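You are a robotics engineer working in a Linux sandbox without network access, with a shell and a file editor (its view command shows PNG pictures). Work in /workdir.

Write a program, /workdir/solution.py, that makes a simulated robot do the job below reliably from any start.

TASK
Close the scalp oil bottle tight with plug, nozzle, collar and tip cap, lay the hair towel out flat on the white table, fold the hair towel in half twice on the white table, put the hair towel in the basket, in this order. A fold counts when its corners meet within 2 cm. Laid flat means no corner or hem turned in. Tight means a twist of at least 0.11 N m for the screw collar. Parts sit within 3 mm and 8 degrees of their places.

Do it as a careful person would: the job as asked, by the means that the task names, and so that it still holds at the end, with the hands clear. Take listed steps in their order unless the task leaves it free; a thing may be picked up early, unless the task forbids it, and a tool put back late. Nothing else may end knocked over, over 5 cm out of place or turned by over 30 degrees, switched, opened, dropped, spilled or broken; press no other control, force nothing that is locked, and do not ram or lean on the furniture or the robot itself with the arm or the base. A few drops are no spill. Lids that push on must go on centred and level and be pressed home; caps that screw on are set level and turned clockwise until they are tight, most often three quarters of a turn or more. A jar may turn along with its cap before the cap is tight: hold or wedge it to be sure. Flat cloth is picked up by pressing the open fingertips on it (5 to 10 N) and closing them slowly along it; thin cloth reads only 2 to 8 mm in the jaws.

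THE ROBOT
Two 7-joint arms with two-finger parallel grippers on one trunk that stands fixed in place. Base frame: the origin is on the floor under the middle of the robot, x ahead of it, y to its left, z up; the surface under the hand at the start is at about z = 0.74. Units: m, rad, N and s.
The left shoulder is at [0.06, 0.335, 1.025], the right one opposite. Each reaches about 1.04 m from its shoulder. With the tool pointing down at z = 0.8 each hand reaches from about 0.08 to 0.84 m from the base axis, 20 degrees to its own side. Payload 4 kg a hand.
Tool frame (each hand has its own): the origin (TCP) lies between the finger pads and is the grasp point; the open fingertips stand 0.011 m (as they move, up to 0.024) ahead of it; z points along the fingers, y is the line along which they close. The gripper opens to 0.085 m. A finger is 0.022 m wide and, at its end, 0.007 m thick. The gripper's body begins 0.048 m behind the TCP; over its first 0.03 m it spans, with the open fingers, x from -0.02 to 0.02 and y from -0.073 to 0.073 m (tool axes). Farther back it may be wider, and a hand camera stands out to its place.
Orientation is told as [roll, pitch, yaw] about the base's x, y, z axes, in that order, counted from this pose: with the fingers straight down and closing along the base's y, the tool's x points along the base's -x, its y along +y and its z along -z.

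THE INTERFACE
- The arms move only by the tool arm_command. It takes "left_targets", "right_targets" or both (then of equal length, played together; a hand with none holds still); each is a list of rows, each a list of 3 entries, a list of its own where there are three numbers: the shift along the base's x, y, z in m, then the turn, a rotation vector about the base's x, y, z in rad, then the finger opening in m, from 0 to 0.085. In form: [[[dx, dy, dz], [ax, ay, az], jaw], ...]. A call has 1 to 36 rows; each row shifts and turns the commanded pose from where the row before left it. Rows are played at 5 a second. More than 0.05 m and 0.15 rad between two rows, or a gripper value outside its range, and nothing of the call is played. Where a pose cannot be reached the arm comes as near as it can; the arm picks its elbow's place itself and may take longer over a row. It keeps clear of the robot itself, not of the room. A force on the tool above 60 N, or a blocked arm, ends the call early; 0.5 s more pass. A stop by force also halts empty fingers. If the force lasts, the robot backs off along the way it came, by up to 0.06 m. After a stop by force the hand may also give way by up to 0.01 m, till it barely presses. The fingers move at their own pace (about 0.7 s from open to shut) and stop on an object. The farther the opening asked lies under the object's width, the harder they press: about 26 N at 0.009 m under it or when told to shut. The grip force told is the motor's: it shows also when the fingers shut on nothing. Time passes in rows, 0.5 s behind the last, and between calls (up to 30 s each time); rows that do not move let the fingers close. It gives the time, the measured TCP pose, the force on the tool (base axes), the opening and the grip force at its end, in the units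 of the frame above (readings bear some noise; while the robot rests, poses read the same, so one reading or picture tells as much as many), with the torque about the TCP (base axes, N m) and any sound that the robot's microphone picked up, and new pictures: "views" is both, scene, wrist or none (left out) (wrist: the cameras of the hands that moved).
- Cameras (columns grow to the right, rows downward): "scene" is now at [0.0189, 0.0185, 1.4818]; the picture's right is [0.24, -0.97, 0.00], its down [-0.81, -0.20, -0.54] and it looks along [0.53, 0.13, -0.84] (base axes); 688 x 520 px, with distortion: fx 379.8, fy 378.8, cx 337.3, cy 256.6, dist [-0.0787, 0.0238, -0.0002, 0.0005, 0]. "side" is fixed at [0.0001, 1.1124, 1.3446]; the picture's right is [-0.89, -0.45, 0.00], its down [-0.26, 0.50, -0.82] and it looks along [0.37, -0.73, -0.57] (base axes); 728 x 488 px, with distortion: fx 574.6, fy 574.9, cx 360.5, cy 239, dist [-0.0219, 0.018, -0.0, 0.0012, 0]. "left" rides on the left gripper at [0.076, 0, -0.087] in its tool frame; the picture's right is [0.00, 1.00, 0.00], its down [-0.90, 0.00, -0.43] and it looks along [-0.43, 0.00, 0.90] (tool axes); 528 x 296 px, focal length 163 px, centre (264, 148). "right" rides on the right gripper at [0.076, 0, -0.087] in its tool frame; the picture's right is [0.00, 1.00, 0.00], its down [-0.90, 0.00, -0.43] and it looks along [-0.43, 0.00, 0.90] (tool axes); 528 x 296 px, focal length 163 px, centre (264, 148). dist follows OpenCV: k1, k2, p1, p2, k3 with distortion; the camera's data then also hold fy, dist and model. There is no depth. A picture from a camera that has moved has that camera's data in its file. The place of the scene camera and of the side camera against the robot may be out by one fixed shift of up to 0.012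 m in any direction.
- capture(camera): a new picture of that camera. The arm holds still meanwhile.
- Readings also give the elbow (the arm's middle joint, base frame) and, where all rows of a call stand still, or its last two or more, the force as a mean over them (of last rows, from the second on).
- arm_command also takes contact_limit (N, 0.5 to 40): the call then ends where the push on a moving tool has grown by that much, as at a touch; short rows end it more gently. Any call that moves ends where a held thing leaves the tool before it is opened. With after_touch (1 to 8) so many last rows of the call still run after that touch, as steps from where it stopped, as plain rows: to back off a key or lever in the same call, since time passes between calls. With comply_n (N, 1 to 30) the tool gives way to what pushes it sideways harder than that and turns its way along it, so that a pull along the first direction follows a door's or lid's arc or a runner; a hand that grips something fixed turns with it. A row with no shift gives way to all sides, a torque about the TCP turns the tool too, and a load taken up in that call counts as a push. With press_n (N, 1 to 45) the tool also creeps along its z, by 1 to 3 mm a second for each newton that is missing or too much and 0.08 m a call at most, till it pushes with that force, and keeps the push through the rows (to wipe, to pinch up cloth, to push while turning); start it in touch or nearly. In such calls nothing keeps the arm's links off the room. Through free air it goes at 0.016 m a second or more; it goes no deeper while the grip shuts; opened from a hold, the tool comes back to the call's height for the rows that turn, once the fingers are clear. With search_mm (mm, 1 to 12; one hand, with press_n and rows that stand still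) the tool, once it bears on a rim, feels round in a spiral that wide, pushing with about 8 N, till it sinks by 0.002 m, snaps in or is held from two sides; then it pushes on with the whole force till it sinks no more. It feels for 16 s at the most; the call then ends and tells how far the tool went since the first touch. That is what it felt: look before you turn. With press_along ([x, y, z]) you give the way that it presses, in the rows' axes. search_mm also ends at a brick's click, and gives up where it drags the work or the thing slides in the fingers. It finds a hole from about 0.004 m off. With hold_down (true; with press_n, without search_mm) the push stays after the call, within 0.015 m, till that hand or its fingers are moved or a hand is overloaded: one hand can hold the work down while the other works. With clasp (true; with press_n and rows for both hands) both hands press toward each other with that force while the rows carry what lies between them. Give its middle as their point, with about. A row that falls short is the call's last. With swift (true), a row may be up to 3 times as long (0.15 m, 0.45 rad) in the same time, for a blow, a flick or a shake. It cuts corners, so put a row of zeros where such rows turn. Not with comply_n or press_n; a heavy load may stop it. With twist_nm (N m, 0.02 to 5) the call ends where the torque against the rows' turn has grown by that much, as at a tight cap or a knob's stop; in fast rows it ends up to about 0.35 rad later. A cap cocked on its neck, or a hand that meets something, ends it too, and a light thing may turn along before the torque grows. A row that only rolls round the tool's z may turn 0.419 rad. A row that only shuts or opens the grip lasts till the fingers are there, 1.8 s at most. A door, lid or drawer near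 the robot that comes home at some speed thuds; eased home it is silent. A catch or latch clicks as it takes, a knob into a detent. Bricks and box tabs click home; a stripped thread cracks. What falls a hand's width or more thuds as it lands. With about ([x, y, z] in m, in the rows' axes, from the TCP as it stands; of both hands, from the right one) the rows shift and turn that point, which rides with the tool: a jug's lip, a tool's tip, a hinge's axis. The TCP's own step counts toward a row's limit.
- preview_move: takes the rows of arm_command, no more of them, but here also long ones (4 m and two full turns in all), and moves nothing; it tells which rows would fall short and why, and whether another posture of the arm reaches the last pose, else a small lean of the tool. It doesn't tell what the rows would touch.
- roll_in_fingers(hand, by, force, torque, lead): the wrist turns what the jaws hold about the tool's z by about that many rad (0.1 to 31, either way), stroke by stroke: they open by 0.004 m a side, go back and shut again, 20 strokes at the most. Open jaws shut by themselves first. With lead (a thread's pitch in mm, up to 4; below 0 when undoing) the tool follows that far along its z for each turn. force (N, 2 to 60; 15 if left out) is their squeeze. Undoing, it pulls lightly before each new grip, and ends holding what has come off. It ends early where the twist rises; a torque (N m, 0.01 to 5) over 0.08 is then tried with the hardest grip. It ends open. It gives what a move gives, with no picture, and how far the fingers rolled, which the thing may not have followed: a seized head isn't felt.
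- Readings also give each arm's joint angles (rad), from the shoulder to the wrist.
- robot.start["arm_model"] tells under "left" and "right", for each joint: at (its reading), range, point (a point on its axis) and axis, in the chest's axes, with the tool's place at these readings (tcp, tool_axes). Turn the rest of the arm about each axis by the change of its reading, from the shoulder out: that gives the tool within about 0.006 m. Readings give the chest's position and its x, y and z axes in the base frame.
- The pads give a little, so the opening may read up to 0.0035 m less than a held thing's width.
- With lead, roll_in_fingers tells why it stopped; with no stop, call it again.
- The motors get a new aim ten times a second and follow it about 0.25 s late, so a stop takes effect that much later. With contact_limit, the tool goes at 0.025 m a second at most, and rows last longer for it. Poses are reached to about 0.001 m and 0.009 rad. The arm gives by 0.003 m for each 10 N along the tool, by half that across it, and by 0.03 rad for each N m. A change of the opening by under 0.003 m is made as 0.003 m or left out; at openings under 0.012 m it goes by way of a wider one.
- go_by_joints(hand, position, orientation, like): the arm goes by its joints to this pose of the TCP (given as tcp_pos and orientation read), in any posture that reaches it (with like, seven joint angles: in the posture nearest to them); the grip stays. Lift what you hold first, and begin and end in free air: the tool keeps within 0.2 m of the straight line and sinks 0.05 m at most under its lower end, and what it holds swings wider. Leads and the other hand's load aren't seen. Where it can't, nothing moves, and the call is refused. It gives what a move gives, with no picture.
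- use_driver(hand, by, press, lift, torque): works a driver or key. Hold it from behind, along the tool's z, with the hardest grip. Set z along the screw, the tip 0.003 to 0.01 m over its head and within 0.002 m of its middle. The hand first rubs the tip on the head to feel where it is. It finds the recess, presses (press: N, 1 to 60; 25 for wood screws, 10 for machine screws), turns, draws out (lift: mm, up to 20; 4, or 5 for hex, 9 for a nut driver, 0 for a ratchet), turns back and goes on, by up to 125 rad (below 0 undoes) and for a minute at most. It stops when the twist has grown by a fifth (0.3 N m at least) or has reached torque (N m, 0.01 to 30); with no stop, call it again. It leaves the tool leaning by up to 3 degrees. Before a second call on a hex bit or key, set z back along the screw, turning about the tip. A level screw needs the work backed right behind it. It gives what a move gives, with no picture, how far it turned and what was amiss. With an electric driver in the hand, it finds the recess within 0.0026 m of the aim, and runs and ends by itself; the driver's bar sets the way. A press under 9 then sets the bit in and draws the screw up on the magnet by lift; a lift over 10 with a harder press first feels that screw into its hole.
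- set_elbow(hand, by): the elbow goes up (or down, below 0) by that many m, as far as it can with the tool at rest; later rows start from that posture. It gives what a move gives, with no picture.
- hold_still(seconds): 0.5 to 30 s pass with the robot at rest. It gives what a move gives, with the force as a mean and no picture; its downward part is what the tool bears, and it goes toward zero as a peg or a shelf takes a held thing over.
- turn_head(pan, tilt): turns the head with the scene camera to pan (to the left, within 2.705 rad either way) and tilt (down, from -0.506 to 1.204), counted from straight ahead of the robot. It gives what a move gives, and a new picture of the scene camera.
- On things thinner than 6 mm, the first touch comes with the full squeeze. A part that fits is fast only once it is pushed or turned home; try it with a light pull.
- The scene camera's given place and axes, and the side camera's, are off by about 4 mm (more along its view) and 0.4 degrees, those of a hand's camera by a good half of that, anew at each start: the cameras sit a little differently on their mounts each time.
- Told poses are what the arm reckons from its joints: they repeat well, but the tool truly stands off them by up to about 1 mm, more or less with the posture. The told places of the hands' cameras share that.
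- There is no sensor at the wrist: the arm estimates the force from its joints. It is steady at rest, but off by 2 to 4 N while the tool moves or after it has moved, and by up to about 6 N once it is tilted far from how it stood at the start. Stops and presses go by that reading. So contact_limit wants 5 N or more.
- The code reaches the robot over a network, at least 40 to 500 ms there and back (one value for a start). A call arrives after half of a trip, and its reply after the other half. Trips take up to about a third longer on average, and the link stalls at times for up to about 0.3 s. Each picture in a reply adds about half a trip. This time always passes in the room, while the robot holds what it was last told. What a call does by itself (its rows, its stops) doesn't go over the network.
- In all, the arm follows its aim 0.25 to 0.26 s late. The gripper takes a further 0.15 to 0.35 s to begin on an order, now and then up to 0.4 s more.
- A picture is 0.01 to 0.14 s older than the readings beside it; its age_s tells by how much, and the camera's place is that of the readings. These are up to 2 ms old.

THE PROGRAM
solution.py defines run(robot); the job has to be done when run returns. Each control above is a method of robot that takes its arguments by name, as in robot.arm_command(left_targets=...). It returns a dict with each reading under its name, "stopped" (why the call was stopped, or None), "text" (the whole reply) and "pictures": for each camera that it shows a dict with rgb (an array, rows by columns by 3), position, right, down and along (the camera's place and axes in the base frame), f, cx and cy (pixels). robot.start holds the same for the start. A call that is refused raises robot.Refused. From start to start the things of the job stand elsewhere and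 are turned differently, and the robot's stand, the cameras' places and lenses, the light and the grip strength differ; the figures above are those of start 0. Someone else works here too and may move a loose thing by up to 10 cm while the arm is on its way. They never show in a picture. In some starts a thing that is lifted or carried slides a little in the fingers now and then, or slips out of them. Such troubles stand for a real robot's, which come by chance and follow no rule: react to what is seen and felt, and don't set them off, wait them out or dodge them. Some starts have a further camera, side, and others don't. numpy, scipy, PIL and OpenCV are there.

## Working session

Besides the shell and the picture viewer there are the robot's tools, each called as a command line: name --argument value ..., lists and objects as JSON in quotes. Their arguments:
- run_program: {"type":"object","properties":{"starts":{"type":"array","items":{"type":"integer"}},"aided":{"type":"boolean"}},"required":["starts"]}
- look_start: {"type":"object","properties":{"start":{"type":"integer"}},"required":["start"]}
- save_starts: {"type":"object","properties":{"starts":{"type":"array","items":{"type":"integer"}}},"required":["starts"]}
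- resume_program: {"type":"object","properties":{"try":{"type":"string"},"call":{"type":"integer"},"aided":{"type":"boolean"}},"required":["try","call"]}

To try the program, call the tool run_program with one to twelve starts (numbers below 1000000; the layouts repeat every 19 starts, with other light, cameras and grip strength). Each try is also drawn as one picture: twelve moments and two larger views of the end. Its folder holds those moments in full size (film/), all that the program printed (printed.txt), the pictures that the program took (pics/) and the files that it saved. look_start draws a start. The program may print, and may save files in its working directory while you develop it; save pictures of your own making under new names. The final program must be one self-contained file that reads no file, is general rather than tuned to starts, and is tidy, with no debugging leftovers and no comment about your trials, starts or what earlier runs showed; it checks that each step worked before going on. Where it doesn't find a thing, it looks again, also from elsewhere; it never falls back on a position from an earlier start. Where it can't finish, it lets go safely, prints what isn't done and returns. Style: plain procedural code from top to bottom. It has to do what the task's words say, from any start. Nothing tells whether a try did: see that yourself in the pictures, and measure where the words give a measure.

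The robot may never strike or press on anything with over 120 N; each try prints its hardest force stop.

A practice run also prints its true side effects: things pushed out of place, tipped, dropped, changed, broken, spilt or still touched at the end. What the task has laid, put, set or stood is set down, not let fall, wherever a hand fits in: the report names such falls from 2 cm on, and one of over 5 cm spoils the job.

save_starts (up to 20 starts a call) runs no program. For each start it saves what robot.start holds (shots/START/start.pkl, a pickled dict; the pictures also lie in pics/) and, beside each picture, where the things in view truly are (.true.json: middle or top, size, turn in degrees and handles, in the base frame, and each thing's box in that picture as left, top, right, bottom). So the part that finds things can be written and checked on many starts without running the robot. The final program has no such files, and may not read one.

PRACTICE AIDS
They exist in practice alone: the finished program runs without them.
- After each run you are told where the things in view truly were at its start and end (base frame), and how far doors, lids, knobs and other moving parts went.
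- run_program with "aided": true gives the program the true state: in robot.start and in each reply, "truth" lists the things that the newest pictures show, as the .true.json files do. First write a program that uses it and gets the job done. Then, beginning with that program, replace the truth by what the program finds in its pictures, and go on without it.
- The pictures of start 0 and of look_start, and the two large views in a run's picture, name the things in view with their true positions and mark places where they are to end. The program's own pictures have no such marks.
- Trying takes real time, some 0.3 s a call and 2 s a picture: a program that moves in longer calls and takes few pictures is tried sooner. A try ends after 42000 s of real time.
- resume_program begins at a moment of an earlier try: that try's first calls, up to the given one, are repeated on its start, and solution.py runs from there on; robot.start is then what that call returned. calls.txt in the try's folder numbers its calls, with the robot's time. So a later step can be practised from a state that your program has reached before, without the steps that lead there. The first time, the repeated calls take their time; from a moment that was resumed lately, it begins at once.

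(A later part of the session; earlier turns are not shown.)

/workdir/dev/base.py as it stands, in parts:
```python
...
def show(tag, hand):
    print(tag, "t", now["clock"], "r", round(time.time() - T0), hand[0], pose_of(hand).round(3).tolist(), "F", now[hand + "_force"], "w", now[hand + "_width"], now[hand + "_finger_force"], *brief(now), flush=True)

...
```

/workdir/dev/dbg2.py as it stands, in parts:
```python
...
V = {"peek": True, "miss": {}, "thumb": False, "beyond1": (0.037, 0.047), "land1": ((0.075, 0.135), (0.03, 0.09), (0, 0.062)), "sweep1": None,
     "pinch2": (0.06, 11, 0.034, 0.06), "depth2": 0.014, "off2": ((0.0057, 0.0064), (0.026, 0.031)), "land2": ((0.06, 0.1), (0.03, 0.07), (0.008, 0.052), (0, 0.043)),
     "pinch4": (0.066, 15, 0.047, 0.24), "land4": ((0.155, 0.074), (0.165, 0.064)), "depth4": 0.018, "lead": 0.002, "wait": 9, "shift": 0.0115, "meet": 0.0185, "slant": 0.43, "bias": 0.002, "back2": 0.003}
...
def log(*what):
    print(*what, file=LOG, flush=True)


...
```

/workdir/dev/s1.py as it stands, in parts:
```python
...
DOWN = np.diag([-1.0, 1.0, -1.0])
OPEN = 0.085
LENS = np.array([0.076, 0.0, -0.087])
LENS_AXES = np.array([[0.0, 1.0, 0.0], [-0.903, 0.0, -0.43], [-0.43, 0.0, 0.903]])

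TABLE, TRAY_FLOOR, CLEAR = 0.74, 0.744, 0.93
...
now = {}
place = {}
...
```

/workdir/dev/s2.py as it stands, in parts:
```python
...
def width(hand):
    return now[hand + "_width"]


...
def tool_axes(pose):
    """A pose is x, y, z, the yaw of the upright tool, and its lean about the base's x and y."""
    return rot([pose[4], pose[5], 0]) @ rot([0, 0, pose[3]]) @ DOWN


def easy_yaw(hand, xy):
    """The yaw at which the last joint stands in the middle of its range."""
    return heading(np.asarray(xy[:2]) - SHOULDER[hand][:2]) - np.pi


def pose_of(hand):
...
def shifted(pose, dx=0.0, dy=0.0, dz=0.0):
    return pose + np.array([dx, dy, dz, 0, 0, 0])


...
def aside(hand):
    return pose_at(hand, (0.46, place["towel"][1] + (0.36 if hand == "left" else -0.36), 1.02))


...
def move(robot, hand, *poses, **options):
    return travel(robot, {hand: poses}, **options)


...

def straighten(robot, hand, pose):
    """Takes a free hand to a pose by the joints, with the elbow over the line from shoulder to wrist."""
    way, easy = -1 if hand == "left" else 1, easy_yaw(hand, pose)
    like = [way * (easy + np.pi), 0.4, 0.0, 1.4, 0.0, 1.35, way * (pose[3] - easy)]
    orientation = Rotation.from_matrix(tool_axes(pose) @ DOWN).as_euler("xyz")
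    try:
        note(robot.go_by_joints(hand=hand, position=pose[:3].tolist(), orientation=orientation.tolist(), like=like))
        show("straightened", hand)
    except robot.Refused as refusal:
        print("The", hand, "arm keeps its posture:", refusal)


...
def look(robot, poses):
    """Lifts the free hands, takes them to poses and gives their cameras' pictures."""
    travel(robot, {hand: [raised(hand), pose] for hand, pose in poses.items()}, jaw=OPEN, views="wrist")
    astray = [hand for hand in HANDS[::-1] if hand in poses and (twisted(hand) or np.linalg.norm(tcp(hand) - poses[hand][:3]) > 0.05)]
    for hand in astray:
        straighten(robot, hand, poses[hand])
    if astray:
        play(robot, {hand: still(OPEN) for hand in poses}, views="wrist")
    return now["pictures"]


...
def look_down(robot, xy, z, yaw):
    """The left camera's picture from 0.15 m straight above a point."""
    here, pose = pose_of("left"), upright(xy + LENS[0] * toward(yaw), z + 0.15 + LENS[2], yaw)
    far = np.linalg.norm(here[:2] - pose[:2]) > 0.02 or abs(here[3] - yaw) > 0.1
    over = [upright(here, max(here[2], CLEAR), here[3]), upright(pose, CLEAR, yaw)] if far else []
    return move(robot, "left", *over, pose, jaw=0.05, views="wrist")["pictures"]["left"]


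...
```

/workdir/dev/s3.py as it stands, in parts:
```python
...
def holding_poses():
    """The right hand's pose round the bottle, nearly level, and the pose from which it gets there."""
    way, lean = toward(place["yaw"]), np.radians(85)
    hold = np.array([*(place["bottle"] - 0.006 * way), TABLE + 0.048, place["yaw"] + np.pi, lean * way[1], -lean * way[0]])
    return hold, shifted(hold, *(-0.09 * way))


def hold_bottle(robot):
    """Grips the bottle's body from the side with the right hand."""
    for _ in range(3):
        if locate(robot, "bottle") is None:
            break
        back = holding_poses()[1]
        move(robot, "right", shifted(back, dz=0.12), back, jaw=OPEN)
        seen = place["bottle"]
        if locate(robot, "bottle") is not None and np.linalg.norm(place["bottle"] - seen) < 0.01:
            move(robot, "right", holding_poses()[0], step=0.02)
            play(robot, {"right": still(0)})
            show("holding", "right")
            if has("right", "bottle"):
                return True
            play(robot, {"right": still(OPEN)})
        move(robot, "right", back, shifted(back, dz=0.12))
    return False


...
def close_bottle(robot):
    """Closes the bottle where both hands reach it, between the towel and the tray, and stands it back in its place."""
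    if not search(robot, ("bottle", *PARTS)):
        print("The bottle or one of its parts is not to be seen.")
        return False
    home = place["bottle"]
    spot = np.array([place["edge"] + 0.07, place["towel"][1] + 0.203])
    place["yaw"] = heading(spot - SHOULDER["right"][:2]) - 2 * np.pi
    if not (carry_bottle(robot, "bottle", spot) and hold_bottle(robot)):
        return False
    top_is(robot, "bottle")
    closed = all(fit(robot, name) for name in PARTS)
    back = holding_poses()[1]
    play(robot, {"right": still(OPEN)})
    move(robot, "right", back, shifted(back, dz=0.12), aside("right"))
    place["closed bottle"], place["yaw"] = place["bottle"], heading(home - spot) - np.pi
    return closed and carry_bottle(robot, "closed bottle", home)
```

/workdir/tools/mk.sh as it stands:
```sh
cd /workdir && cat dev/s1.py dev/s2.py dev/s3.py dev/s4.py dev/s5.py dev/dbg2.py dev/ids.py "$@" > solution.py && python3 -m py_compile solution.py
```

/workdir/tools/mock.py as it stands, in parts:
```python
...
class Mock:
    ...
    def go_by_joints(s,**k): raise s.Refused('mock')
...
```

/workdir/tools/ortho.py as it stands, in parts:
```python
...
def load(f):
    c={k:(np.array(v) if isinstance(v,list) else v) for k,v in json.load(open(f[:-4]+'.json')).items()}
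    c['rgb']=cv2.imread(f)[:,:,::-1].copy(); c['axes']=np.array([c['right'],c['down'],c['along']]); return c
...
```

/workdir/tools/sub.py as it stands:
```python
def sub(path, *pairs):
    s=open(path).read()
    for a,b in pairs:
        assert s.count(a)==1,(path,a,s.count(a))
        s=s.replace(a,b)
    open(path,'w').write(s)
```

```bash
cd /workdir; cat > /tmp/e.py <<'EOF'
exec(open('tools/sub.py').read())
sub('dev/s2.py',
('''def straighten(robot, hand, pose):
    """Takes a free hand to a pose by the joints, with the elbow over the line from shoulder to wrist."""
    way, easy = -1 if hand == "left" else 1, easy_yaw(hand, pose)
    like = [way * (easy + np.pi), 0.4, 0.0, 1.4, 0.0, 1.35, way * (pose[3] - easy)]
    orientation = Rotation.from_matrix(tool_axes(pose) @ DOWN).as_euler("xyz")
    try:
        note(robot.go_by_joints(hand=hand, position=pose[:3].tolist(), orientation=orientation.tolist(), like=like))
        show("straightened", hand)
    except robot.Refused as refusal:
        print("The", hand, "arm keeps its posture:", refusal)
''','''def by_joints(robot, hand, pose, like=None):
    """Takes a free hand to a pose by the joints, in the posture like these or with the elbow over the line to the wrist."""
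    way, easy = -1 if hand == "left" else 1, easy_yaw(hand, pose)
    like = like or [way * (easy + np.pi), 0.4, 0.0, 1.4, 0.0, 1.35, way * (pose[3] - easy)]
    orientation = Rotation.from_matrix(tool_axes(pose) @ DOWN).as_euler("xyz")
    try:
        note(robot.go_by_joints(hand=hand, position=pose[:3].tolist(), orientation=orientation.tolist(), like=like))
        show("by joints", hand)
    except robot.Refused as refusal:
        print("The", hand, "arm keeps its posture:", refusal)
'''),
('''        straighten(robot, hand, poses[hand])
    if astray:''','''        by_joints(robot, hand, poses[hand])
    if astray:'''),
('''            straighten(robot, hand, poses[hand])
        pictures''','''            by_joints(robot, hand, poses[hand])
        pictures'''))
sub('dev/s3.py',
('''        back = holding_poses()[1]
        move(robot, "right", shifted(back, dz=0.12), back, jaw=OPEN)
''','''        back = holding_poses()[1]
        by_joints(robot, "right", shifted(back, dz=0.12), LEVEL_ARM)
        move(robot, "right", shifted(back, dz=0.12), back, jaw=OPEN)
'''),
('''    move(robot, "right", back, shifted(back, dz=0.12), aside("right"))
''','''    move(robot, "right", back, shifted(back, dz=0.12))
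    by_joints(robot, "right", aside("right"))
'''))
sub('dev/s1.py',('''OPEN = 0.085
''','''OPEN = 0.085
LEVEL_ARM = [0.6, 1.3, -0.55, 2.3, 0.3, -1.5, 0.6]
'''))
EOF
python3 /tmp/e.py
cat > dev/ry.py <<'EOF'


_note = note


def note(reply):
    out = _note(reply)
    log("call", now["clock"], now.get("stopped"), "R", pose_of("right").round(3).tolist(), now["right_joint angles"], "elbow", now["right_elbow"], "w", width("right"), "| L", now["left_joint angles"])
    return out


def fit(robot, name):
    if name == "cap":
        look_down(robot, place["bottle"], TABLE + 0.147, place["yaw"])
    return True


_carry_bottle = carry_bottle


def carry_bottle(robot, name, goal):
    V["peek"] = False
    return name == "bottle" and _carry_bottle(robot, name, goal)
EOF
cat > tools/t42.py <<'EOF'
import re,sys,glob
for d in sorted(glob.glob('/workdir/runs/%s_start*'%sys.argv[1])):
    print('==',d[-3:],open(d+'/printed.txt').read()[:-80].strip())
    last=None
    for l in open(d+'/log.txt'):
        if l.startswith(('SHORT','STOP')) and 'changed by as much' not in l: print(l[:250].strip())
        m=re.match(r'call (\S+) .* R (\[.*?\]) (\[.*?\]) elbow (\[.*?\])',l)
        if m:
            j=eval(m[3])
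            if last is not None and max(abs(a-b) for a,b in zip(j,last))>.1 and float(m[1])>12: print(m[1],[round(v,2) for v in eval(m[2])],[round(v,2) for v in j],[round(v,2) for v in eval(m[4])])
            last=j
EOF
sh tools/mk.sh dev/ry.py; python3 -c "
import json;d=json.load(open('tools/layouts.json'));print(type(d),len(d));print(str(d)[:1500])"
```

```text
<class 'dict'> 19
{'0': {'scalp oil bottle': {'name': 'scalp oil bottle', 'centre': [0.564, 0.478, 0.794], 'size': [0.042, 0.042, 0.1], 'yaw': -93.0, 'tilt': 0, 'foot_top_z': [0.744, 0.844], 'box': [229, 128, 253, 162]}, 'nozzle': {'name': 'nozzle', 'centre': [0.492, 0.452, 0.763], 'size': [0.022, 0.022, 0.038], 'yaw': -93.0, 'tilt': 0, 'foot_top_z': [0.744, 0.782], 'box': [225, 101, 235, 111]}, 'drip plug': {'name': 'drip plug', 'centre': [0.496, 0.51, 0.753], 'size': [0.02, 0.02, 0.019], 'yaw': -93.0, 'tilt': 0, 'foot_top_z': [0.744, 0.763], 'box': [252, 104, 262, 113]}, 'screw collar': {'name': 'screw collar', 'centre': [0.431, 0.457, 0.753], 'size': [0.03, 0.03, 0.019], 'yaw': -93.0, 'tilt': 0, 'foot_top_z': [0.744, 0.763], 'box': [221, 66, 238, 83]}, 'tip cap': {'name': 'tip cap', 'centre': [0.436, 0.513, 0.752], 'size': [0.014, 0.014, 0.016], 'yaw': -93.0, 'tilt': 0, 'foot_top_z': [0.744, 0.76], 'box': [255, 74, 262, 81]}, 'hair towel': {'name': 'hair towel', 'centre': [0.529, 0.164, 0.766], 'corners': [[0.398, 0.239, 0.743], [0.475, 0.095, 0.743], [0.558, 0.068, 0.764], [0.643, 0.24, 0.759]], 'top_z': 0.819, 'own_corners': [[0.596, 0.236, 0.743], [0.527, 0.178, 0.743], [0.398, 0.239, 0.743], [0.573, 0.116, 0.783]], 'lies_open': 0.2, 'box': [44, 48, 152, 171]}, 'white table': {'name': 'white table', 'top': [0.665, 0.172, 0.74], 'size': [1.18, 0.7], 'yaw': 90.0}, 'towel basket': {'name': 'towel basket',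 'top': [0.495, -0.188, 0.744], 'size': [0.224, 0.304], 'yaw': -90.0}, 'small yellow tr
```

```bash
cd /workdir; python3 -c "
import json;d=json.load(open('tools/layouts.json'))
for k,v in d.items(): print(k, int(k)+152, v.get('white table',{}).get('top'), v['hair towel']['centre'][:2], v['hair towel'].get('top_z'))"
```

```text
0 152 [0.665, 0.172, 0.74] [0.529, 0.164] 0.819
1 153 [0.665, 0.072, 0.74] [0.529, 0.064] 0.819
2 154 [0.615, 0.222, 0.74] [0.479, 0.214] 0.819
3 155 [0.665, 0.122, 0.74] [0.529, 0.114] 0.819
4 156 [0.665, 0.222, 0.74] [0.529, 0.214] 0.819
5 157 [0.715, 0.272, 0.74] [0.579, 0.264] 0.819
6 158 [0.665, 0.172, 0.74] [0.529, 0.164] 0.819
7 159 [0.615, 0.172, 0.74] [0.479, 0.164] 0.819
8 160 [0.665, 0.122, 0.74] [0.529, 0.114] 0.819
9 161 [0.665, 0.122, 0.74] [0.529, 0.114] 0.819
10 162 [0.665, 0.222, 0.74] [0.529, 0.214] 0.819
11 163 [0.665, 0.072, 0.74] [0.529, 0.064] 0.819
12 164 [0.665, 0.122, 0.74] [0.529, 0.114] 0.819
13 165 [0.665, 0.222, 0.74] [0.529, 0.214] 0.819
14 166 [0.765, 0.222, 0.74] [0.629, 0.214] 0.819
15 167 None [0.529, 0.264] 0.819
16 168 [0.665, 0.172, 0.74] [0.529, 0.164] 0.819
17 169 [0.765, 0.222, 0.74] [0.629, 0.214] 0.819
18 170 [0.665, 0.122, 0.74] [0.529, 0.114] 0.819
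```

run_program --starts '[153,172,163,182,154,157,159,166,167,155]'

```text
start 153: the program ran to its end; ended at 63 s after 23 calls; force stops 0; side effects: none; picture: runs/064_start153/film.png
truly, at the start (base frame, m): scalp oil bottle middle [0.496, 0.367, 0.794], turned -94.0 degrees; nozzle middle [0.424, 0.342, 0.763], turned -94.0 degrees; drip plug middle [0.428, 0.399, 0.753], turned -94.0 degrees; screw collar middle [0.362, 0.348, 0.753], turned -94.0 degrees; tip cap middle [0.368, 0.404, 0.752], turned -94.0 degrees; hair towel middle [0.529, 0.064, 0.766], its own corners [[0.596, 0.136, 0.743], [0.527, 0.078, 0.743], [0.398, 0.139, 0.743], [0.573, 0.016, 0.783]], 20% lying open; white table top [0.665, 0.072, 0.74], turned 90.0 degrees; towel basket top [0.495, -0.288, 0.744], turned -90.0 degrees; small yellow tray middle [0.436, 0.371, 0.745], turned -94.0 degrees; basket middle [0.495, -0.288, 0.762], turned -90.0 degrees
truly, at the end (base frame, m): scalp oil bottle middle [0.375, 0.244, 0.79], turned -94.0 degrees; nozzle middle [0.424, 0.342, 0.763], turned -94.0 degrees; drip plug middle [0.428, 0.399, 0.753], turned -94.0 degrees; screw collar middle [0.362, 0.348, 0.753], turned -94.0 degrees; tip cap middle [0.368, 0.404, 0.752], turned -94.0 degrees; hair towel middle [0.529, 0.064, 0.766], its own corners [[0.596, 0.136, 0.743], [0.527, 0.078, 0.743], [0.398, 0.139, 0.743], [0.573, 0.016, 0.783]], 20% lying open; white table top [0.665, 0.072, 0.74], turned 90.0 degrees; towel basket top [0.495, -0.288, 0.744], turned -90.0 degrees; small yellow tray middle [0.436, 0.371, 0.745], turned -94.0 degrees; basket middle [0.495, -0.288, 0.762], turned -90.0 degrees; yellow t-shirt middle [0.722, 0.333, 0.772],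 its own corners (two of the hem, then the upper outer ends) [[0.801, 0.338, 0.741], [0.729, 0.329, 0.741], [0.673, 0.431, 0.741], [0.777, 0.256, 0.741]], the middle of its top edge [0.638, 0.356, 0.745], 21% lying open; mini blender base middle [0.739, -0.203, 0.782], turned -90.0 degrees; brush cushion middle [0.584, -0.647, 0.746], turned -5.0 degrees
Not done: close the bottle, lay the towel out flat, fold it twice, put it in the basket.

start 172: the program ran to its end; ended at 62 s after 23 calls; force stops 0; side effects: none; picture: runs/064_start172/film.png
truly, at the start (base frame, m): scalp oil bottle middle [0.496, 0.367, 0.794], turned -94.0 degrees; nozzle middle [0.424, 0.342, 0.763], turned -94.0 degrees; drip plug middle [0.428, 0.399, 0.753], turned -94.0 degrees; screw collar middle [0.362, 0.348, 0.753], turned -94.0 degrees; tip cap middle [0.368, 0.404, 0.752], turned -94.0 degrees; hair towel middle [0.529, 0.064, 0.766], its own corners [[0.596, 0.136, 0.743], [0.527, 0.078, 0.743], [0.398, 0.139, 0.743], [0.573, 0.016, 0.783]], 20% lying open; white table top [0.665, 0.072, 0.74], turned 90.0 degrees; towel basket top [0.495, -0.288, 0.744], turned -90.0 degrees; small yellow tray middle [0.436, 0.371, 0.745], turned -94.0 degrees; yellow t-shirt middle [0.722, 0.333, 0.772], its own corners (two of the hem, then the upper outer ends) [[0.801, 0.338, 0.741], [0.729, 0.329, 0.741], [0.673, 0.431, 0.741], [0.777, 0.256, 0.741]], the middle of its top edge [0.638, 0.356, 0.745], 21% lying open; basket middle [0.495, -0.288, 0.762], turned -90.0 degrees
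truly, at the end (base frame, m): scalp oil bottle middle [0.379, 0.241, 0.79], turned -89.0 degrees; nozzle middle [0.424, 0.342, 0.763], turned -94.0 degrees; drip plug middle [0.428, 0.399, 0.753], turned -94.0 degrees; screw collar middle [0.362, 0.348, 0.753], turned -94.0 degrees; tip cap middle [0.368, 0.404, 0.752], turned -94.0 degrees; hair towel middle [0.529, 0.064, 0.766], its own corners [[0.596, 0.136, 0.743], [0.527, 0.078, 0.743], [0.398, 0.139, 0.743], [0.573, 0.016, 0.783]], 20% lying open; white table top [0.665, 0.072, 0.74], turned 90.0 degrees; towel basket top [0.495, -0.288, 0.744], turned -90.0 degrees; small yellow tray middle [0.436, 0.371, 0.745], turned -94.0 degrees; basket middle [0.495, -0.288, 0.762], turned -90.0 degrees; yellow t-shirt middle [0.722, 0.333, 0.772], its own corners (two of the hem, then the upper outer ends) [[0.801, 0.338, 0.741], [0.729, 0.329, 0.741], [0.673, 0.431, 0.741], [0.777, 0.256, 0.741]], the middle of its top edge [0.638, 0.356, 0.745], 21% lying open; mini blender base middle [0.739, -0.203, 0.782], turned -90.0 degrees; brush cushion middle [0.584, -0.647, 0.746], turned -5.0 degrees
Not done: close the bottle, lay the towel out flat, fold it twice, put it in the basket.

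start 163: the program ran to its end; ended at 63 s after 23 calls; force stops 0; side effects: none; picture: runs/064_start163/film.png
truly, at the start (base frame, m): scalp oil bottle middle [0.508, 0.348, 0.794], turned -103.0 degrees; nozzle middle [0.433, 0.334, 0.763], turned -103.0 degrees; drip plug middle [0.445, 0.39, 0.753], turned -103.0 degrees; screw collar middle [0.373, 0.349, 0.753], turned -103.0 degrees; tip cap middle [0.387, 0.403, 0.752], turned -103.0 degrees; hair towel middle [0.529, 0.064, 0.766], its own corners [[0.596, 0.136, 0.743], [0.527, 0.078, 0.743], [0.398, 0.139, 0.743], [0.573, 0.016, 0.783]], 20% lying open; white table top [0.665, 0.072, 0.74], turned 90.0 degrees; towel basket top [0.495, -0.288, 0.744], turned -90.0 degrees; small yellow tray middle [0.449, 0.361, 0.745], turned -103.0 degrees
truly, at the end (base frame, m): scalp oil bottle middle [0.378, 0.242, 0.79], turned -103.0 degrees; nozzle middle [0.433, 0.334, 0.763], turned -103.0 degrees; drip plug middle [0.445, 0.39, 0.753], turned -103.0 degrees; screw collar middle [0.373, 0.349, 0.753], turned -103.0 degrees; tip cap middle [0.387, 0.403, 0.752], turned -103.0 degrees; hair towel middle [0.529, 0.064, 0.766], its own corners [[0.596, 0.136, 0.743], [0.527, 0.078, 0.743], [0.398, 0.139, 0.743], [0.573, 0.016, 0.783]], 20% lying open; white table top [0.665, 0.072, 0.74], turned 90.0 degrees; towel basket top [0.495, -0.288, 0.744], turned -90.0 degrees; small yellow tray middle [0.449, 0.361, 0.745], turned -103.0 degrees; basket middle [0.495, -0.288, 0.762], turned -90.0 degrees; yellow t-shirt middle [0.722, 0.333, 0.772], its own corners (two of the hem, then the upper outer ends) [[0.801, 0.337, 0.741], [0.729, 0.329, 0.741], [0.673, 0.431, 0.741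], [0.777, 0.256, 0.741]], the middle of its top edge [0.638, 0.356, 0.745], 21% lying open; mini blender base middle [0.739, -0.203, 0.782], turned -90.0 degrees; brush cushion middle [0.583, -0.647, 0.746], turned -5.0 degrees
Not done: close the bottle, lay the towel out flat, fold it twice, put it in the basket.

start 182: the program ran to its end; ended at 62 s after 23 calls; force stops 0; side effects: none; picture: runs/064_start182/film.png
truly, at the start (base frame, m): scalp oil bottle middle [0.507, 0.348, 0.794], turned -103.0 degrees; nozzle middle [0.433, 0.334, 0.763], turned -103.0 degrees; drip plug middle [0.445, 0.39, 0.753], turned -103.0 degrees; screw collar middle [0.372, 0.349, 0.753], turned -103.0 degrees; tip cap middle [0.387, 0.404, 0.752], turned -103.0 degrees; hair towel middle [0.529, 0.064, 0.766], its own corners [[0.596, 0.136, 0.743], [0.527, 0.078, 0.743], [0.398, 0.139, 0.743], [0.573, 0.016, 0.783]], 20% lying open; white table top [0.665, 0.072, 0.74], turned 90.0 degrees; towel basket top [0.495, -0.288, 0.744], turned -90.0 degrees; small yellow tray middle [0.449, 0.361, 0.745], turned -103.0 degrees; yellow t-shirt middle [0.722, 0.333, 0.772], its own corners (two of the hem, then the upper outer ends) [[0.801, 0.338, 0.741], [0.729, 0.329, 0.741], [0.673, 0.431, 0.741], [0.777, 0.256, 0.741]], the middle of its top edge [0.638, 0.356, 0.745], 21% lying open
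truly, at the end (base frame, m): scalp oil bottle middle [0.377, 0.244, 0.79], turned -103.0 degrees; nozzle middle [0.433, 0.334, 0.763], turned -103.0 degrees; drip plug middle [0.445, 0.39, 0.753], turned -103.0 degrees; screw collar middle [0.373, 0.349, 0.753], turned -103.0 degrees; tip cap middle [0.387, 0.404, 0.752], turned -103.0 degrees; hair towel middle [0.529, 0.064, 0.766], its own corners [[0.596, 0.136, 0.743], [0.527, 0.078, 0.743], [0.398, 0.139, 0.743], [0.573, 0.016, 0.783]], 20% lying open; white table top [0.665, 0.072, 0.74], turned 90.0 degrees; towel basket top [0.495, -0.288, 0.744], turned -90.0 degrees; small yellow tray middle [0.449, 0.361, 0.745], turned -103.0 degrees; basket middle [0.495, -0.288, 0.762], turned -90.0 degrees; yellow t-shirt middle [0.722, 0.333, 0.772], its own corners (two of the hem, then the upper outer ends) [[0.801, 0.338, 0.741], [0.729, 0.329, 0.741], [0.673, 0.431, 0.741], [0.777, 0.256, 0.741]], the middle of its top edge [0.638, 0.356, 0.745], 21% lying open; mini blender base middle [0.739, -0.203, 0.782], turned -90.0 degrees; brush cushion middle [0.584, -0.647, 0.746], turned -5.0 degrees
Not done: close the bottle, lay the towel out flat, fold it twice, put it in the basket.

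start 154: the program ran to its end; ended at 65 s after 23 calls; force stops 0; side effects: none; picture: runs/064_start154/film.png
truly, at the start (base frame, m): scalp oil bottle middle [0.469, 0.514, 0.794], turned -94.0 degrees; nozzle middle [0.397, 0.489, 0.763], turned -94.0 degrees; drip plug middle [0.401, 0.547, 0.753], turned -94.0 degrees; screw collar middle [0.335, 0.495, 0.753], turned -94.0 degrees; tip cap middle [0.341, 0.551, 0.752], turned -94.0 degrees; hair towel middle [0.479, 0.214, 0.766], its own corners [[0.546, 0.286, 0.743], [0.477, 0.228, 0.743], [0.348, 0.289, 0.743], [0.523, 0.166, 0.783]], 20% lying open; white table top [0.615, 0.222, 0.74], turned 90.0 degrees; towel basket top [0.445, -0.138, 0.744], turned -90.0 degrees; small yellow tray middle [0.409, 0.518, 0.745], turned -94.0 degrees; yellow t-shirt middle [0.672, 0.483, 0.772], its own corners (two of the hem, then the upper outer ends) [[0.751, 0.487, 0.741], [0.679, 0.479, 0.741], [0.623, 0.581, 0.741], [0.727, 0.406, 0.741]], the middle of its top edge [0.588, 0.506, 0.745], 21% lying open; basket middle [0.445, -0.138, 0.762], turned -90.0 degrees
truly, at the end (base frame, m): scalp oil bottle middle [0.327, 0.392, 0.79], turned -94.0 degrees; nozzle middle [0.397, 0.489, 0.763], turned -94.0 degrees; drip plug middle [0.401, 0.547, 0.753], turned -94.0 degrees; screw collar middle [0.335, 0.495, 0.753], turned -94.0 degrees; tip cap middle [0.341, 0.551, 0.752], turned -94.0 degrees; hair towel middle [0.479, 0.214, 0.766], its own corners [[0.546, 0.286, 0.743], [0.477, 0.228, 0.743], [0.348, 0.289, 0.743], [0.523, 0.166, 0.783]], 20% lying open; white table top [0.615, 0.222, 0.74], turned 90.0 degrees; towel basket top [0.445, -0.138, 0.744], turned -90.0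 degrees; small yellow tray middle [0.409, 0.518, 0.745], turned -94.0 degrees; basket middle [0.445, -0.138, 0.762], turned -90.0 degrees; mini blender base middle [0.689, -0.053, 0.782], turned -90.0 degrees; yellow t-shirt middle [0.672, 0.483, 0.772], its own corners (two of the hem, then the upper outer ends) [[0.751, 0.487, 0.741], [0.679, 0.479, 0.741], [0.623, 0.581, 0.741], [0.727, 0.406, 0.741]], the middle of its top edge [0.588, 0.506, 0.745], 21% lying open; brush cushion middle [0.534, -0.497, 0.746], turned -5.0 degrees
Not done: close the bottle, lay the towel out flat, fold it twice, put it in the basket.

start 157: the program ran to its end; ended at 66 s after 23 calls; force stops 0; side effects: none; picture: runs/064_start157/film.png
truly, at the start (base frame, m): scalp oil bottle middle [0.56, 0.626, 0.794], turned -64.0 degrees; nozzle middle [0.51, 0.569, 0.763], turned -64.0 degrees; drip plug middle [0.485, 0.621, 0.753], turned -64.0 degrees; screw collar middle [0.453, 0.544, 0.753], turned -64.0 degrees; tip cap middle [0.431, 0.595, 0.752], turned -64.0 degrees; hair towel middle [0.579, 0.264, 0.766], its own corners [[0.646, 0.336, 0.743], [0.577, 0.278, 0.743], [0.448, 0.339, 0.743], [0.623, 0.216, 0.783]], 20% lying open; white table top [0.715, 0.272, 0.74], turned 90.0 degrees; towel basket top [0.545, -0.088, 0.744], turned -90.0 degrees; small yellow tray middle [0.506, 0.6, 0.745], turned -64.0 degrees; yellow t-shirt middle [0.772, 0.533, 0.772], its own corners (two of the hem, then the upper outer ends) [[0.851, 0.537, 0.741], [0.779, 0.529, 0.741], [0.723, 0.631, 0.741], [0.827, 0.456, 0.741]], the middle of its top edge [0.688, 0.556, 0.745], 21% lying open; basket middle [0.545, -0.088, 0.762], turned -90.0 degrees
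truly, at the end (base frame, m): scalp oil bottle middle [0.422, 0.441, 0.79], turned -63.0 degrees; nozzle middle [0.51, 0.569, 0.763], turned -64.0 degrees; drip plug middle [0.485, 0.621, 0.753], turned -64.0 degrees; screw collar middle [0.453, 0.544, 0.753], turned -64.0 degrees; tip cap middle [0.431, 0.595, 0.752], turned -64.0 degrees; hair towel middle [0.579, 0.264, 0.766], its own corners [[0.646, 0.336, 0.743], [0.577, 0.278, 0.743], [0.448, 0.339, 0.743], [0.623, 0.216, 0.783]], 20% lying open; white table top [0.715, 0.272, 0.74], turned 90.0 degrees; towel basket top [0.545, -0.088, 0.744], turned -90.0 degrees; small yellow tray middle [0.506, 0.6, 0.745], turned -64.0 degrees; basket middle [0.545, -0.088, 0.762], turned -90.0 degrees; yellow t-shirt middle [0.772, 0.533, 0.772], its own corners (two of the hem, then the upper outer ends) [[0.851, 0.537, 0.741], [0.779, 0.529, 0.741], [0.723, 0.631, 0.741], [0.827, 0.456, 0.741]], the middle of its top edge [0.688, 0.556, 0.745], 21% lying open; mini blender base middle [0.789, -0.003, 0.782], turned -90.0 degrees
Not done: close the bottle, lay the towel out flat, fold it twice, put it in the basket.

start 159: the program ran to its end; ended at 71 s after 23 calls; force stops 0; side effects: none; picture: runs/064_start159/film.png
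truly, at the start (base frame, m): scalp oil bottle middle [0.492, 0.481, 0.794], turned -86.0 degrees; nozzle middle [0.424, 0.446, 0.763], turned -86.0 degrees; drip plug middle [0.42, 0.504, 0.753], turned -86.0 degrees; screw collar middle [0.362, 0.443, 0.753], turned -86.0 degrees; tip cap middle [0.36, 0.499, 0.752], turned -86.0 degrees; hair towel middle [0.479, 0.164, 0.766], its own corners [[0.546, 0.236, 0.743], [0.477, 0.178, 0.743], [0.348, 0.239, 0.743], [0.523, 0.116, 0.783]], 20% lying open; white table top [0.615, 0.172, 0.74], turned 90.0 degrees; towel basket top [0.445, -0.188, 0.744], turned -90.0 degrees; small yellow tray middle [0.432, 0.476, 0.745], turned -86.0 degrees; basket middle [0.445, -0.188, 0.762], turned -90.0 degrees; yellow t-shirt middle [0.672, 0.433, 0.772], its own corners (two of the hem, then the upper outer ends) [[0.751, 0.437, 0.741], [0.679, 0.429, 0.741], [0.623, 0.531, 0.741], [0.727, 0.356, 0.741]], the middle of its top edge [0.588, 0.456, 0.745], 21% lying open
truly, at the end (base frame, m): scalp oil bottle middle [0.326, 0.339, 0.79], turned -86.0 degrees; nozzle middle [0.424, 0.446, 0.763], turned -86.0 degrees; drip plug middle [0.42, 0.504, 0.753], turned -86.0 degrees; screw collar middle [0.362, 0.443, 0.753], turned -86.0 degrees; tip cap middle [0.36, 0.499, 0.752], turned -86.0 degrees; hair towel middle [0.479, 0.164, 0.766], its own corners [[0.546, 0.236, 0.743], [0.477, 0.178, 0.743], [0.348, 0.239, 0.743], [0.523, 0.116, 0.783]], 20% lying open; white table top [0.615, 0.172, 0.74], turned 90.0 degrees; towel basket top [0.445, -0.188, 0.744], turned -90.0 degrees; small yellow tray middle [0.432, 0.476, 0.745], turned -86.0 degrees; basket middle [0.445, -0.188, 0.762], turned -90.0 degrees; yellow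 t-shirt middle [0.672, 0.433, 0.772], its own corners (two of the hem, then the upper outer ends) [[0.751, 0.437, 0.741], [0.679, 0.429, 0.741], [0.623, 0.531, 0.741], [0.727, 0.356, 0.741]], the middle of its top edge [0.588, 0.456, 0.745], 21% lying open; mini blender base middle [0.689, -0.103, 0.782], turned -90.0 degrees; brush cushion middle [0.534, -0.547, 0.746], turned -5.0 degrees
Not done: close the bottle, lay the towel out flat, fold it twice, put it in the basket.

start 166: the program ran to its end; ended at 62 s after 23 calls; force stops 0; side effects: none; picture: runs/064_start166/film.png
truly, at the start (base frame, m): scalp oil bottle middle [0.639, 0.533, 0.794], turned -86.0 degrees; nozzle middle [0.572, 0.498, 0.763], turned -86.0 degrees; drip plug middle [0.567, 0.556, 0.753], turned -86.0 degrees; screw collar middle [0.51, 0.495, 0.753], turned -86.0 degrees; tip cap middle [0.508, 0.551, 0.752], turned -86.0 degrees; hair towel middle [0.629, 0.214, 0.766], its own corners [[0.696, 0.286, 0.743], [0.627, 0.228, 0.743], [0.498, 0.289, 0.743], [0.673, 0.166, 0.783]], 20% lying open; white table top [0.765, 0.222, 0.74], turned 90.0 degrees; towel basket top [0.595, -0.138, 0.744], turned -90.0 degrees; small yellow tray middle [0.579, 0.528, 0.745], turned -86.0 degrees
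truly, at the end (base frame, m): scalp oil bottle middle [0.474, 0.391, 0.79], turned -85.0 degrees; nozzle middle [0.572, 0.498, 0.763], turned -86.0 degrees; drip plug middle [0.567, 0.556, 0.753], turned -86.0 degrees; screw collar middle [0.51, 0.495, 0.753], turned -86.0 degrees; tip cap middle [0.508, 0.551, 0.752], turned -86.0 degrees; hair towel middle [0.629, 0.214, 0.766], its own corners [[0.696, 0.286, 0.743], [0.627, 0.228, 0.743], [0.498, 0.289, 0.743], [0.673, 0.166, 0.783]], 20% lying open; white table top [0.765, 0.222, 0.74], turned 90.0 degrees; towel basket top [0.595, -0.138, 0.744], turned -90.0 degrees; small yellow tray middle [0.58, 0.528, 0.745], turned -86.0 degrees; basket middle [0.595, -0.138, 0.762], turned -90.0 degrees; yellow t-shirt middle [0.822, 0.483, 0.772], its own corners (two of the hem, then the upper outer ends) [[0.901, 0.488, 0.741], [0.829, 0.479, 0.741], [0.773, 0.581, 0.741], [0.877, 0.406, 0.741]], the middle of its top edge [0.738, 0.506, 0.745], 21% lying open
Not done: close the bottle, lay the towel out flat, fold it twice, put it in the basket.

start 167: the program ran to its end; ended at 61 s after 23 calls; force stops 0; side effects: none; picture: runs/064_start167/film.png
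truly, at the start (base frame, m): scalp oil bottle middle [0.548, 0.555, 0.794], turned -101.0 degrees; nozzle middle [0.474, 0.54, 0.763], turned -101.0 degrees; drip plug middle [0.485, 0.597, 0.753], turned -101.0 degrees; screw collar middle [0.413, 0.554, 0.753], turned -101.0 degrees; tip cap middle [0.427, 0.609, 0.752], turned -101.0 degrees; hair towel middle [0.529, 0.264, 0.766], its own corners [[0.596, 0.336, 0.743], [0.527, 0.278, 0.743], [0.398, 0.339, 0.743], [0.573, 0.216, 0.783]], 20% lying open; white table top [0.665, 0.272, 0.74], turned 90.0 degrees; towel basket top [0.495, -0.088, 0.744], turned -90.0 degrees; basket middle [0.495, -0.088, 0.762], turned -90.0 degrees; small yellow tray middle [0.49, 0.567, 0.745], turned -101.0 degrees
truly, at the end (base frame, m): scalp oil bottle middle [0.378, 0.438, 0.79], turned -101.0 degrees; nozzle middle [0.474, 0.54, 0.763], turned -101.0 degrees; drip plug middle [0.485, 0.597, 0.753], turned -101.0 degrees; screw collar middle [0.413, 0.554, 0.753], turned -101.0 degrees; tip cap middle [0.427, 0.609, 0.752], turned -101.0 degrees; hair towel middle [0.529, 0.264, 0.766], its own corners [[0.596, 0.336, 0.743], [0.527, 0.278, 0.743], [0.398, 0.339, 0.743], [0.573, 0.216, 0.783]], 20% lying open; white table top [0.665, 0.272, 0.74], turned 90.0 degrees; towel basket top [0.495, -0.088, 0.744], turned -90.0 degrees; small yellow tray middle [0.49, 0.567, 0.745], turned -101.0 degrees; basket middle [0.495, -0.088, 0.762], turned -90.0 degrees; yellow t-shirt middle [0.722, 0.533, 0.772], its own corners (two of the hem, then the upper outer ends) [[0.801, 0.537, 0.741], [0.729, 0.529, 0.741], [0.673, 0.631, 0.741], [0.777, 0.456, 0.741]], the middle of its top edge [0.638, 0.556, 0.745], 21% lying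 open; mini blender base middle [0.739, -0.003, 0.782], turned -90.0 degrees; brush cushion middle [0.583, -0.447, 0.746], turned -5.0 degrees
Not done: close the bottle, lay the towel out flat, fold it twice, put it in the basket.

start 155: the program ran to its end; ended at 64 s after 23 calls; force stops 0; side effects: none; picture: runs/064_start155/film.png
truly, at the start (base frame, m): scalp oil bottle middle [0.544, 0.415, 0.794], turned -101.0 degrees; nozzle middle [0.47, 0.398, 0.763], turned -101.0 degrees; drip plug middle [0.481, 0.455, 0.753], turned -101.0 degrees; screw collar middle [0.409, 0.412, 0.753], turned -101.0 degrees; tip cap middle [0.422, 0.466, 0.752], turned -101.0 degrees; hair towel middle [0.529, 0.114, 0.766], its own corners [[0.596, 0.186, 0.743], [0.527, 0.128, 0.743], [0.398, 0.189, 0.743], [0.573, 0.066, 0.783]], 20% lying open; white table top [0.665, 0.122, 0.74], turned 90.0 degrees; towel basket top [0.495, -0.238, 0.744], turned -90.0 degrees; small yellow tray middle [0.485, 0.426, 0.745], turned -101.0 degrees; basket middle [0.495, -0.238, 0.762], turned -90.0 degrees; yellow t-shirt middle [0.722, 0.383, 0.772], its own corners (two of the hem, then the upper outer ends) [[0.801, 0.387, 0.741], [0.729, 0.379, 0.741], [0.673, 0.481, 0.741], [0.777, 0.306, 0.741]], the middle of its top edge [0.638, 0.406, 0.745], 21% lying open
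truly, at the end (base frame, m): scalp oil bottle middle [0.375, 0.296, 0.79], turned -100.0 degrees; nozzle middle [0.47, 0.398, 0.763], turned -101.0 degrees; drip plug middle [0.481, 0.455, 0.753], turned -101.0 degrees; screw collar middle [0.409, 0.412, 0.753], turned -101.0 degrees; tip cap middle [0.422, 0.466, 0.752], turned -101.0 degrees; hair towel middle [0.529, 0.114, 0.766], its own corners [[0.596, 0.186, 0.743], [0.527, 0.128, 0.743], [0.398, 0.189, 0.743], [0.573, 0.066, 0.783]], 20% lying open; white table top [0.665, 0.122, 0.74], turned 90.0 degrees; towel basket top [0.495, -0.238, 0.744], turned -90.0 degrees; small yellow tray middle [0.485, 0.426, 0.745], turned -101.0 degrees; basket middle [0.495, -0.238, 0.762], turned -90.0 degrees; yellow t-shirt middle [0.722, 0.383, 0.772], its own corners (two of the hem, then the upper outer ends) [[0.801, 0.387, 0.741], [0.729, 0.379, 0.741], [0.673, 0.481, 0.741], [0.777, 0.306, 0.741]], the middle of its top edge [0.638, 0.406, 0.745], 21% lying open; mini blender base middle [0.739, -0.153, 0.782], turned -90.0 degrees; brush cushion middle [0.583, -0.597, 0.746], turned -5.0 degrees
Not done: close the bottle, lay the towel out flat, fold it twice, put it in the basket.
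```

```bash
cd /workdir; python3 tools/t42.py 064
```

```text
== 153 Not done:
42.3 [0.33, 0.16, 0.91, -2.07, 1.3, -0.71] [0.46, 1.35, -0.79, 2.44, 0.22, -1.79, 0.87] [0.43, -0.15, 1.12]
43.8 [0.33, 0.16, 0.79, -2.08, 1.3, -0.71] [0.5, 1.63, -0.58, 2.25, 0.46, -1.84, 0.84] [0.43, -0.14, 1.0]
46.2 [0.37, 0.24, 0.79, -2.07, 1.3, -0.71] [0.53, 1.55, -0.66, 2.01, 0.34, -1.57, 0.76] [0.43, -0.12, 1.04]
53.5 [0.33, 0.16, 0.91, -2.07, 1.3, -0.71] [0.47, 1.35, -0.79, 2.44, 0.22, -1.79, 0.86] [0.43, -0.15, 1.12]
63.0 [0.46, -0.32, 1.02, -3.1, 0.0, -0.0] [-0.15, 0.26, -0.22, 1.65, 0.06, 1.24, -0.04] [0.16, -0.35, 1.43]
== 154 Not done:
44.3 [0.29, 0.3, 0.91, -1.92, 1.39, -0.52] [0.75, 1.17, -0.65, 2.09, 0.1, -1.43, 0.6] [0.35, -0.07, 1.19]
45.8 [0.29, 0.3, 0.79, -1.92, 1.4, -0.5] [0.79, 1.46, -0.53, 1.94, 0.27, -1.54, 0.56] [0.36, -0.04, 1.08]
48.5 [0.33, 0.39, 0.79, -1.93, 1.4, -0.51] [0.84, 1.45, -0.56, 1.65, 0.22, -1.28, 0.53] [0.34, -0.02, 1.08]
56.5 [0.29, 0.3, 0.91, -1.92, 1.39, -0.52] [0.74, 1.17, -0.66, 2.09, 0.1, -1.43, 0.6] [0.35, -0.07, 1.19]
65.2 [0.46, -0.17, 1.02, -2.75, -0.0, -0.0] [0.33, 0.32, -0.07, 1.56, 0.03, 1.26, -0.01] [0.19, -0.29, 1.42]
== 155 Not done:
43.3 [0.33, 0.21, 0.91, -2.03, 1.33, -0.66] [0.56, 1.23, -0.71, 2.3, 0.16, -1.63, 0.7] [0.4, -0.12, 1.17]
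44.9 [0.33, 0.21, 0.79, -2.04, 1.32, -0.67] [0.62, 1.53, -0.55, 2.14, 0.34, -1.75, 0.69] [0.41, -0.09, 1.04]
47.3 [0.37, 0.29, 0.79, -2.03, 1.33, -0.66] [0.65, 1.48, -0.59, 1.87, 0.27, -1.46, 0.62] [0.4, -0.08, 1.07]
55.0 [0.33, 0.21, 0.91, -2.04, 1.32, -0.65] [0.56, 1.23, -0.71, 2.31, 0.15, -1.62, 0.69] [0.4, -0.12, 1.17]
64.0 [0.46, -0.27, 1.02, -2.97, -0.0, -0.0] [0.01, 0.27, -0.18, 1.64, 0.06, 1.24, -0.04] [0.17, -0.33, 1.43]
== 157 Not done:
44.6 [0.38, 0.35, 0.91, -2.01, 1.34, -0.62] [0.93, 1.07, -0.29, 1.82, 0.04, -1.2, 0.25] [0.29, -0.04, 1.23]
46.3 [0.38, 0.35, 0.79, -2.0, 1.35, -0.63] [0.95, 1.36, -0.26, 1.68, 0.11, -1.36, 0.24] [0.3, 0.0, 1.11]
49.3 [0.42, 0.43, 0.79, -2.01, 1.34, -0.64] [0.99, 1.41, -0.26, 1.35, 0.08, -1.07, 0.23] [0.29, 0.01, 1.1]
57.7 [0.38, 0.35, 0.91, -2.0, 1.35, -0.62] [0.93, 1.07, -0.3, 1.82, 0.04, -1.2, 0.25] [0.29, -0.04, 1.23]
65.8 [0.46, -0.12, 1.02, -2.65, 0.01, -0.0] [0.45, 0.36, -0.03, 1.5, 0.01, 1.28, 0.01] [0.2, -0.27, 1.42]
== 159 Not done:
47.3 [0.29, 0.25, 0.91, -1.95, 1.38, -0.55] [0.67, 1.21, -0.7, 2.24, 0.13, -1.56, 0.67] [0.37, -0.09, 1.18]
49.0 [0.29, 0.25, 0.79, -1.95, 1.39, -0.55] [0.72, 1.51, -0.55, 2.07, 0.33, -1.69, 0.65] [0.38, -0.06, 1.05]
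52.1 [0.32, 0.34, 0.79, -1.95, 1.38, -0.55] [0.76, 1.47, -0.59, 1.8, 0.26, -1.41, 0.59] [0.37, -0.05, 1.07]
61.3 [0.29, 0.25, 0.91, -1.95, 1.38, -0.54] [0.67, 1.21, -0.69, 2.24, 0.14, -1.57, 0.66] [0.37, -0.09, 1.18]
70.4 [0.46, -0.22, 1.02, -2.87, 0.01, -0.0] [0.18, 0.28, -0.09, 1.61, 0.02, 1.24, -0.01] [0.17, -0.31, 1.43]
== 163 Not done:
41.9 [0.33, 0.16, 0.91, -2.07, 1.3, -0.71] [0.46, 1.35, -0.79, 2.44, 0.22, -1.78, 0.87] [0.43, -0.15, 1.12]
43.3 [0.33, 0.16, 0.79, -2.08, 1.31, -0.71] [0.5, 1.63, -0.57, 2.25, 0.46, -1.85, 0.83] [0.43, -0.13, 1.0]
45.7 [0.38, 0.24, 0.79, -2.08, 1.3, -0.72] [0.52, 1.55, -0.67, 2.01, 0.35, -1.57, 0.76] [0.43, -0.13, 1.04]
53.2 [0.33, 0.16, 0.91, -2.08, 1.29, -0.72] [0.46, 1.34, -0.79, 2.44, 0.21, -1.78, 0.86] [0.43, -0.15, 1.12]
62.7 [0.46, -0.32, 1.02, -3.11, 0.0, -0.0] [-0.15, 0.26, -0.22, 1.65, 0.06, 1.23, -0.05] [0.16, -0.35, 1.43]
== 166 Not done:
43.4 [0.43, 0.31, 0.91, -2.09, 1.28, -0.74] [0.81, 1.07, -0.35, 1.89, 0.04, -1.26, 0.3] [0.32, -0.07, 1.23]
44.8 [0.43, 0.31, 0.79, -2.09, 1.3, -0.74] [0.83, 1.37, -0.29, 1.75, 0.13, -1.42, 0.28] [0.34, -0.03, 1.11]
47.2 [0.47, 0.39, 0.79, -2.08, 1.29, -0.73] [0.87, 1.4, -0.3, 1.42, 0.12, -1.12, 0.26] [0.33, -0.02, 1.1]
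53.9 [0.43, 0.31, 0.91, -2.09, 1.28, -0.73] [0.81, 1.07, -0.35, 1.89, 0.04, -1.25, 0.3] [0.32, -0.07, 1.23]
61.9 [0.46, -0.17, 1.02, -2.75, 0.01, 0.0] [0.34, 0.32, -0.05, 1.56, 0.01, 1.26, 0.0] [0.18, -0.29, 1.43]
== 167 Not done:
42.1 [0.34, 0.35, 0.91, -1.96, 1.37, -0.56] [1.0, 1.05, -0.26, 1.9, 0.04, -1.26, 0.22] [0.26, -0.03, 1.24]
43.4 [0.34, 0.35, 0.79, -1.96, 1.38, -0.56] [1.02, 1.35, -0.22, 1.75, 0.1, -1.43, 0.21] [0.28, 0.02, 1.12]
45.9 [0.37, 0.43, 0.79, -1.96, 1.37, -0.56] [1.04, 1.39, -0.22, 1.44, 0.08, -1.14, 0.19] [0.27, 0.02, 1.1]
52.5 [0.34, 0.35, 0.91, -1.96, 1.37, -0.56] [0.99, 1.05, -0.27, 1.9, 0.04, -1.26, 0.23] [0.27, -0.03, 1.23]
60.6 [0.46, -0.12, 1.02, -2.66, 0.0, 0.0] [0.44, 0.36, -0.04, 1.49, 0.02, 1.28, -0.0] [0.2, -0.27, 1.42]
== 172 Not done:
40.6 [0.33, 0.16, 0.91, -2.07, 1.3, -0.71] [0.45, 1.34, -0.79, 2.44, 0.22, -1.77, 0.86] [0.43, -0.16, 1.13]
42.1 [0.33, 0.16, 0.79, -2.08, 1.3, -0.73] [0.5, 1.64, -0.58, 2.25, 0.47, -1.87, 0.85] [0.43, -0.13, 1.0]
44.5 [0.38, 0.24, 0.79, -2.07, 1.3, -0.71] [0.52, 1.54, -0.66, 2.01, 0.35, -1.57, 0.76] [0.43, -0.13, 1.04]
52.6 [0.33, 0.16, 0.91, -2.08, 1.3, -0.71] [0.45, 1.34, -0.78, 2.44, 0.22, -1.78, 0.85] [0.43, -0.16, 1.13]
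62.0 [0.46, -0.32, 1.02, -3.11, 0.01, -0.0] [-0.16, 0.26, -0.23, 1.66, 0.06, 1.23, -0.04] [0.16, -0.35, 1.43]
== 182 Not done:
41.4 [0.33, 0.16, 0.91, -2.07, 1.3, -0.71] [0.47, 1.34, -0.78, 2.44, 0.22, -1.78, 0.85] [0.43, -0.15, 1.12]
43.0 [0.33, 0.16, 0.79, -2.07, 1.3, -0.71] [0.5, 1.62, -0.57, 2.25, 0.46, -1.85, 0.84] [0.43, -0.13, 1.01]
45.5 [0.37, 0.24, 0.79, -2.07, 1.3, -0.71] [0.53, 1.55, -0.67, 2.0, 0.35, -1.56, 0.77] [0.43, -0.12, 1.04]
52.3 [0.33, 0.16, 0.91, -2.08, 1.3, -0.71] [0.46, 1.34, -0.8, 2.44, 0.21, -1.77, 0.86] [0.43, -0.16, 1.12]
61.7 [0.46, -0.32, 1.02, -3.1, -0.0, 0.0] [-0.09, 0.26, -0.15, 1.65, 0.04, 1.24, -0.03] [0.16, -0.35, 1.43]
```

```bash
cd /workdir; cat tools/mont.py; python3 - <<'EOF'
import json,glob
for f in sorted(glob.glob('runs/061_start200/pics/*.json')):
    n=int(f.split('/')[-1][:3])
    if 165<=n<=199:
        d=json.load(open(f)); print(f.split('/')[-1],[round(v,3) for v in d['position']])
EOF
```

```text
import cv2,sys,numpy as np,argparse
a=argparse.ArgumentParser(); a.add_argument('files',nargs='+'); a.add_argument('-c',type=int,default=3); a.add_argument('-s',type=float,default=1); a.add_argument('-x',default=None); a.add_argument('-o',default='v/a.png')
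a=a.parse_args()
ims=[]
for f in a.files:
    im=cv2.imread(f)
    if a.x:
        l,t,r,b=map(int,a.x.split(',')); im=im[t:b,l:r]
    im=cv2.resize(im,None,fx=a.s,fy=a.s,interpolation=cv2.INTER_CUBIC if a.s>1 else cv2.INTER_AREA)
    p=f.split('/'); cv2.putText(im,(p[1] if len(p)>2 else '')+' '+p[-1][:-4],(3,12),0,0.42,(0,0,255),1)
    ims.append(im)
H=max(i.shape[0] for i in ims); W=max(i.shape[1] for i in ims)
ims=[cv2.copyMakeBorder(i,0,H-i.shape[0],0,W-i.shape[1],0) for i in ims]
c=min(a.c,len(ims))
while len(ims)%c: ims.append(ims[0]*0)
cv2.imwrite(a.o,np.vstack([np.hstack(ims[j:j+c]) for j in range(0,len(ims),c)]))
166_left.json [0.607, 0.378, 1.019]
166_right.json [0.603, 0.136, 1.021]
167_left.json [0.55, 0.378, 1.002]
167_right.json [0.548, 0.138, 1.002]
171_left.json [0.476, 0.286, 1.106]
171_right.json [0.53, -0.14, 1.106]
172_left.json [0.632, 0.042, 0.936]
172_right.json [0.309, 0.053, 0.938]
177_left.json [0.633, 0.173, 0.953]
177_right.json [0.309, 0.184, 0.952]
181_left.json [0.475, 0.355, 1.066]
181_right.json [0.531, -0.142, 1.107]
183_left.json [0.36, 0.348, 0.92]
184_left.json [0.528, 0.585, 1.107]
184_right.json [0.612, -0.138, 1.168]
185_right.json [0.385, 0.393, 0.938]
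195_left.json [0.527, 0.585, 1.107]
195_right.json [0.617, -0.136, 1.166]
196_left.json [0.528, 0.584, 1.107]
196_right.json [0.537, -0.138, 1.167]
197_left.json [0.477, 0.354, 1.067]
197_right.json [0.53, -0.141, 1.106]
198_left.json [0.556, 0.285, 1.207]
198_right.json [0.531, -0.14, 1.107]
199_left.json [0.649, -0.162, 1.05]
```

```bash
cd /workdir; P=runs/061_start200/pics; python3 tools/mont.py $P/181_left.png $P/183_left.png $P/184_right.png $P/185_right.png $P/195_right.png $P/196_right.png -c 2 -s 1.5
```

```text
(no output)
```

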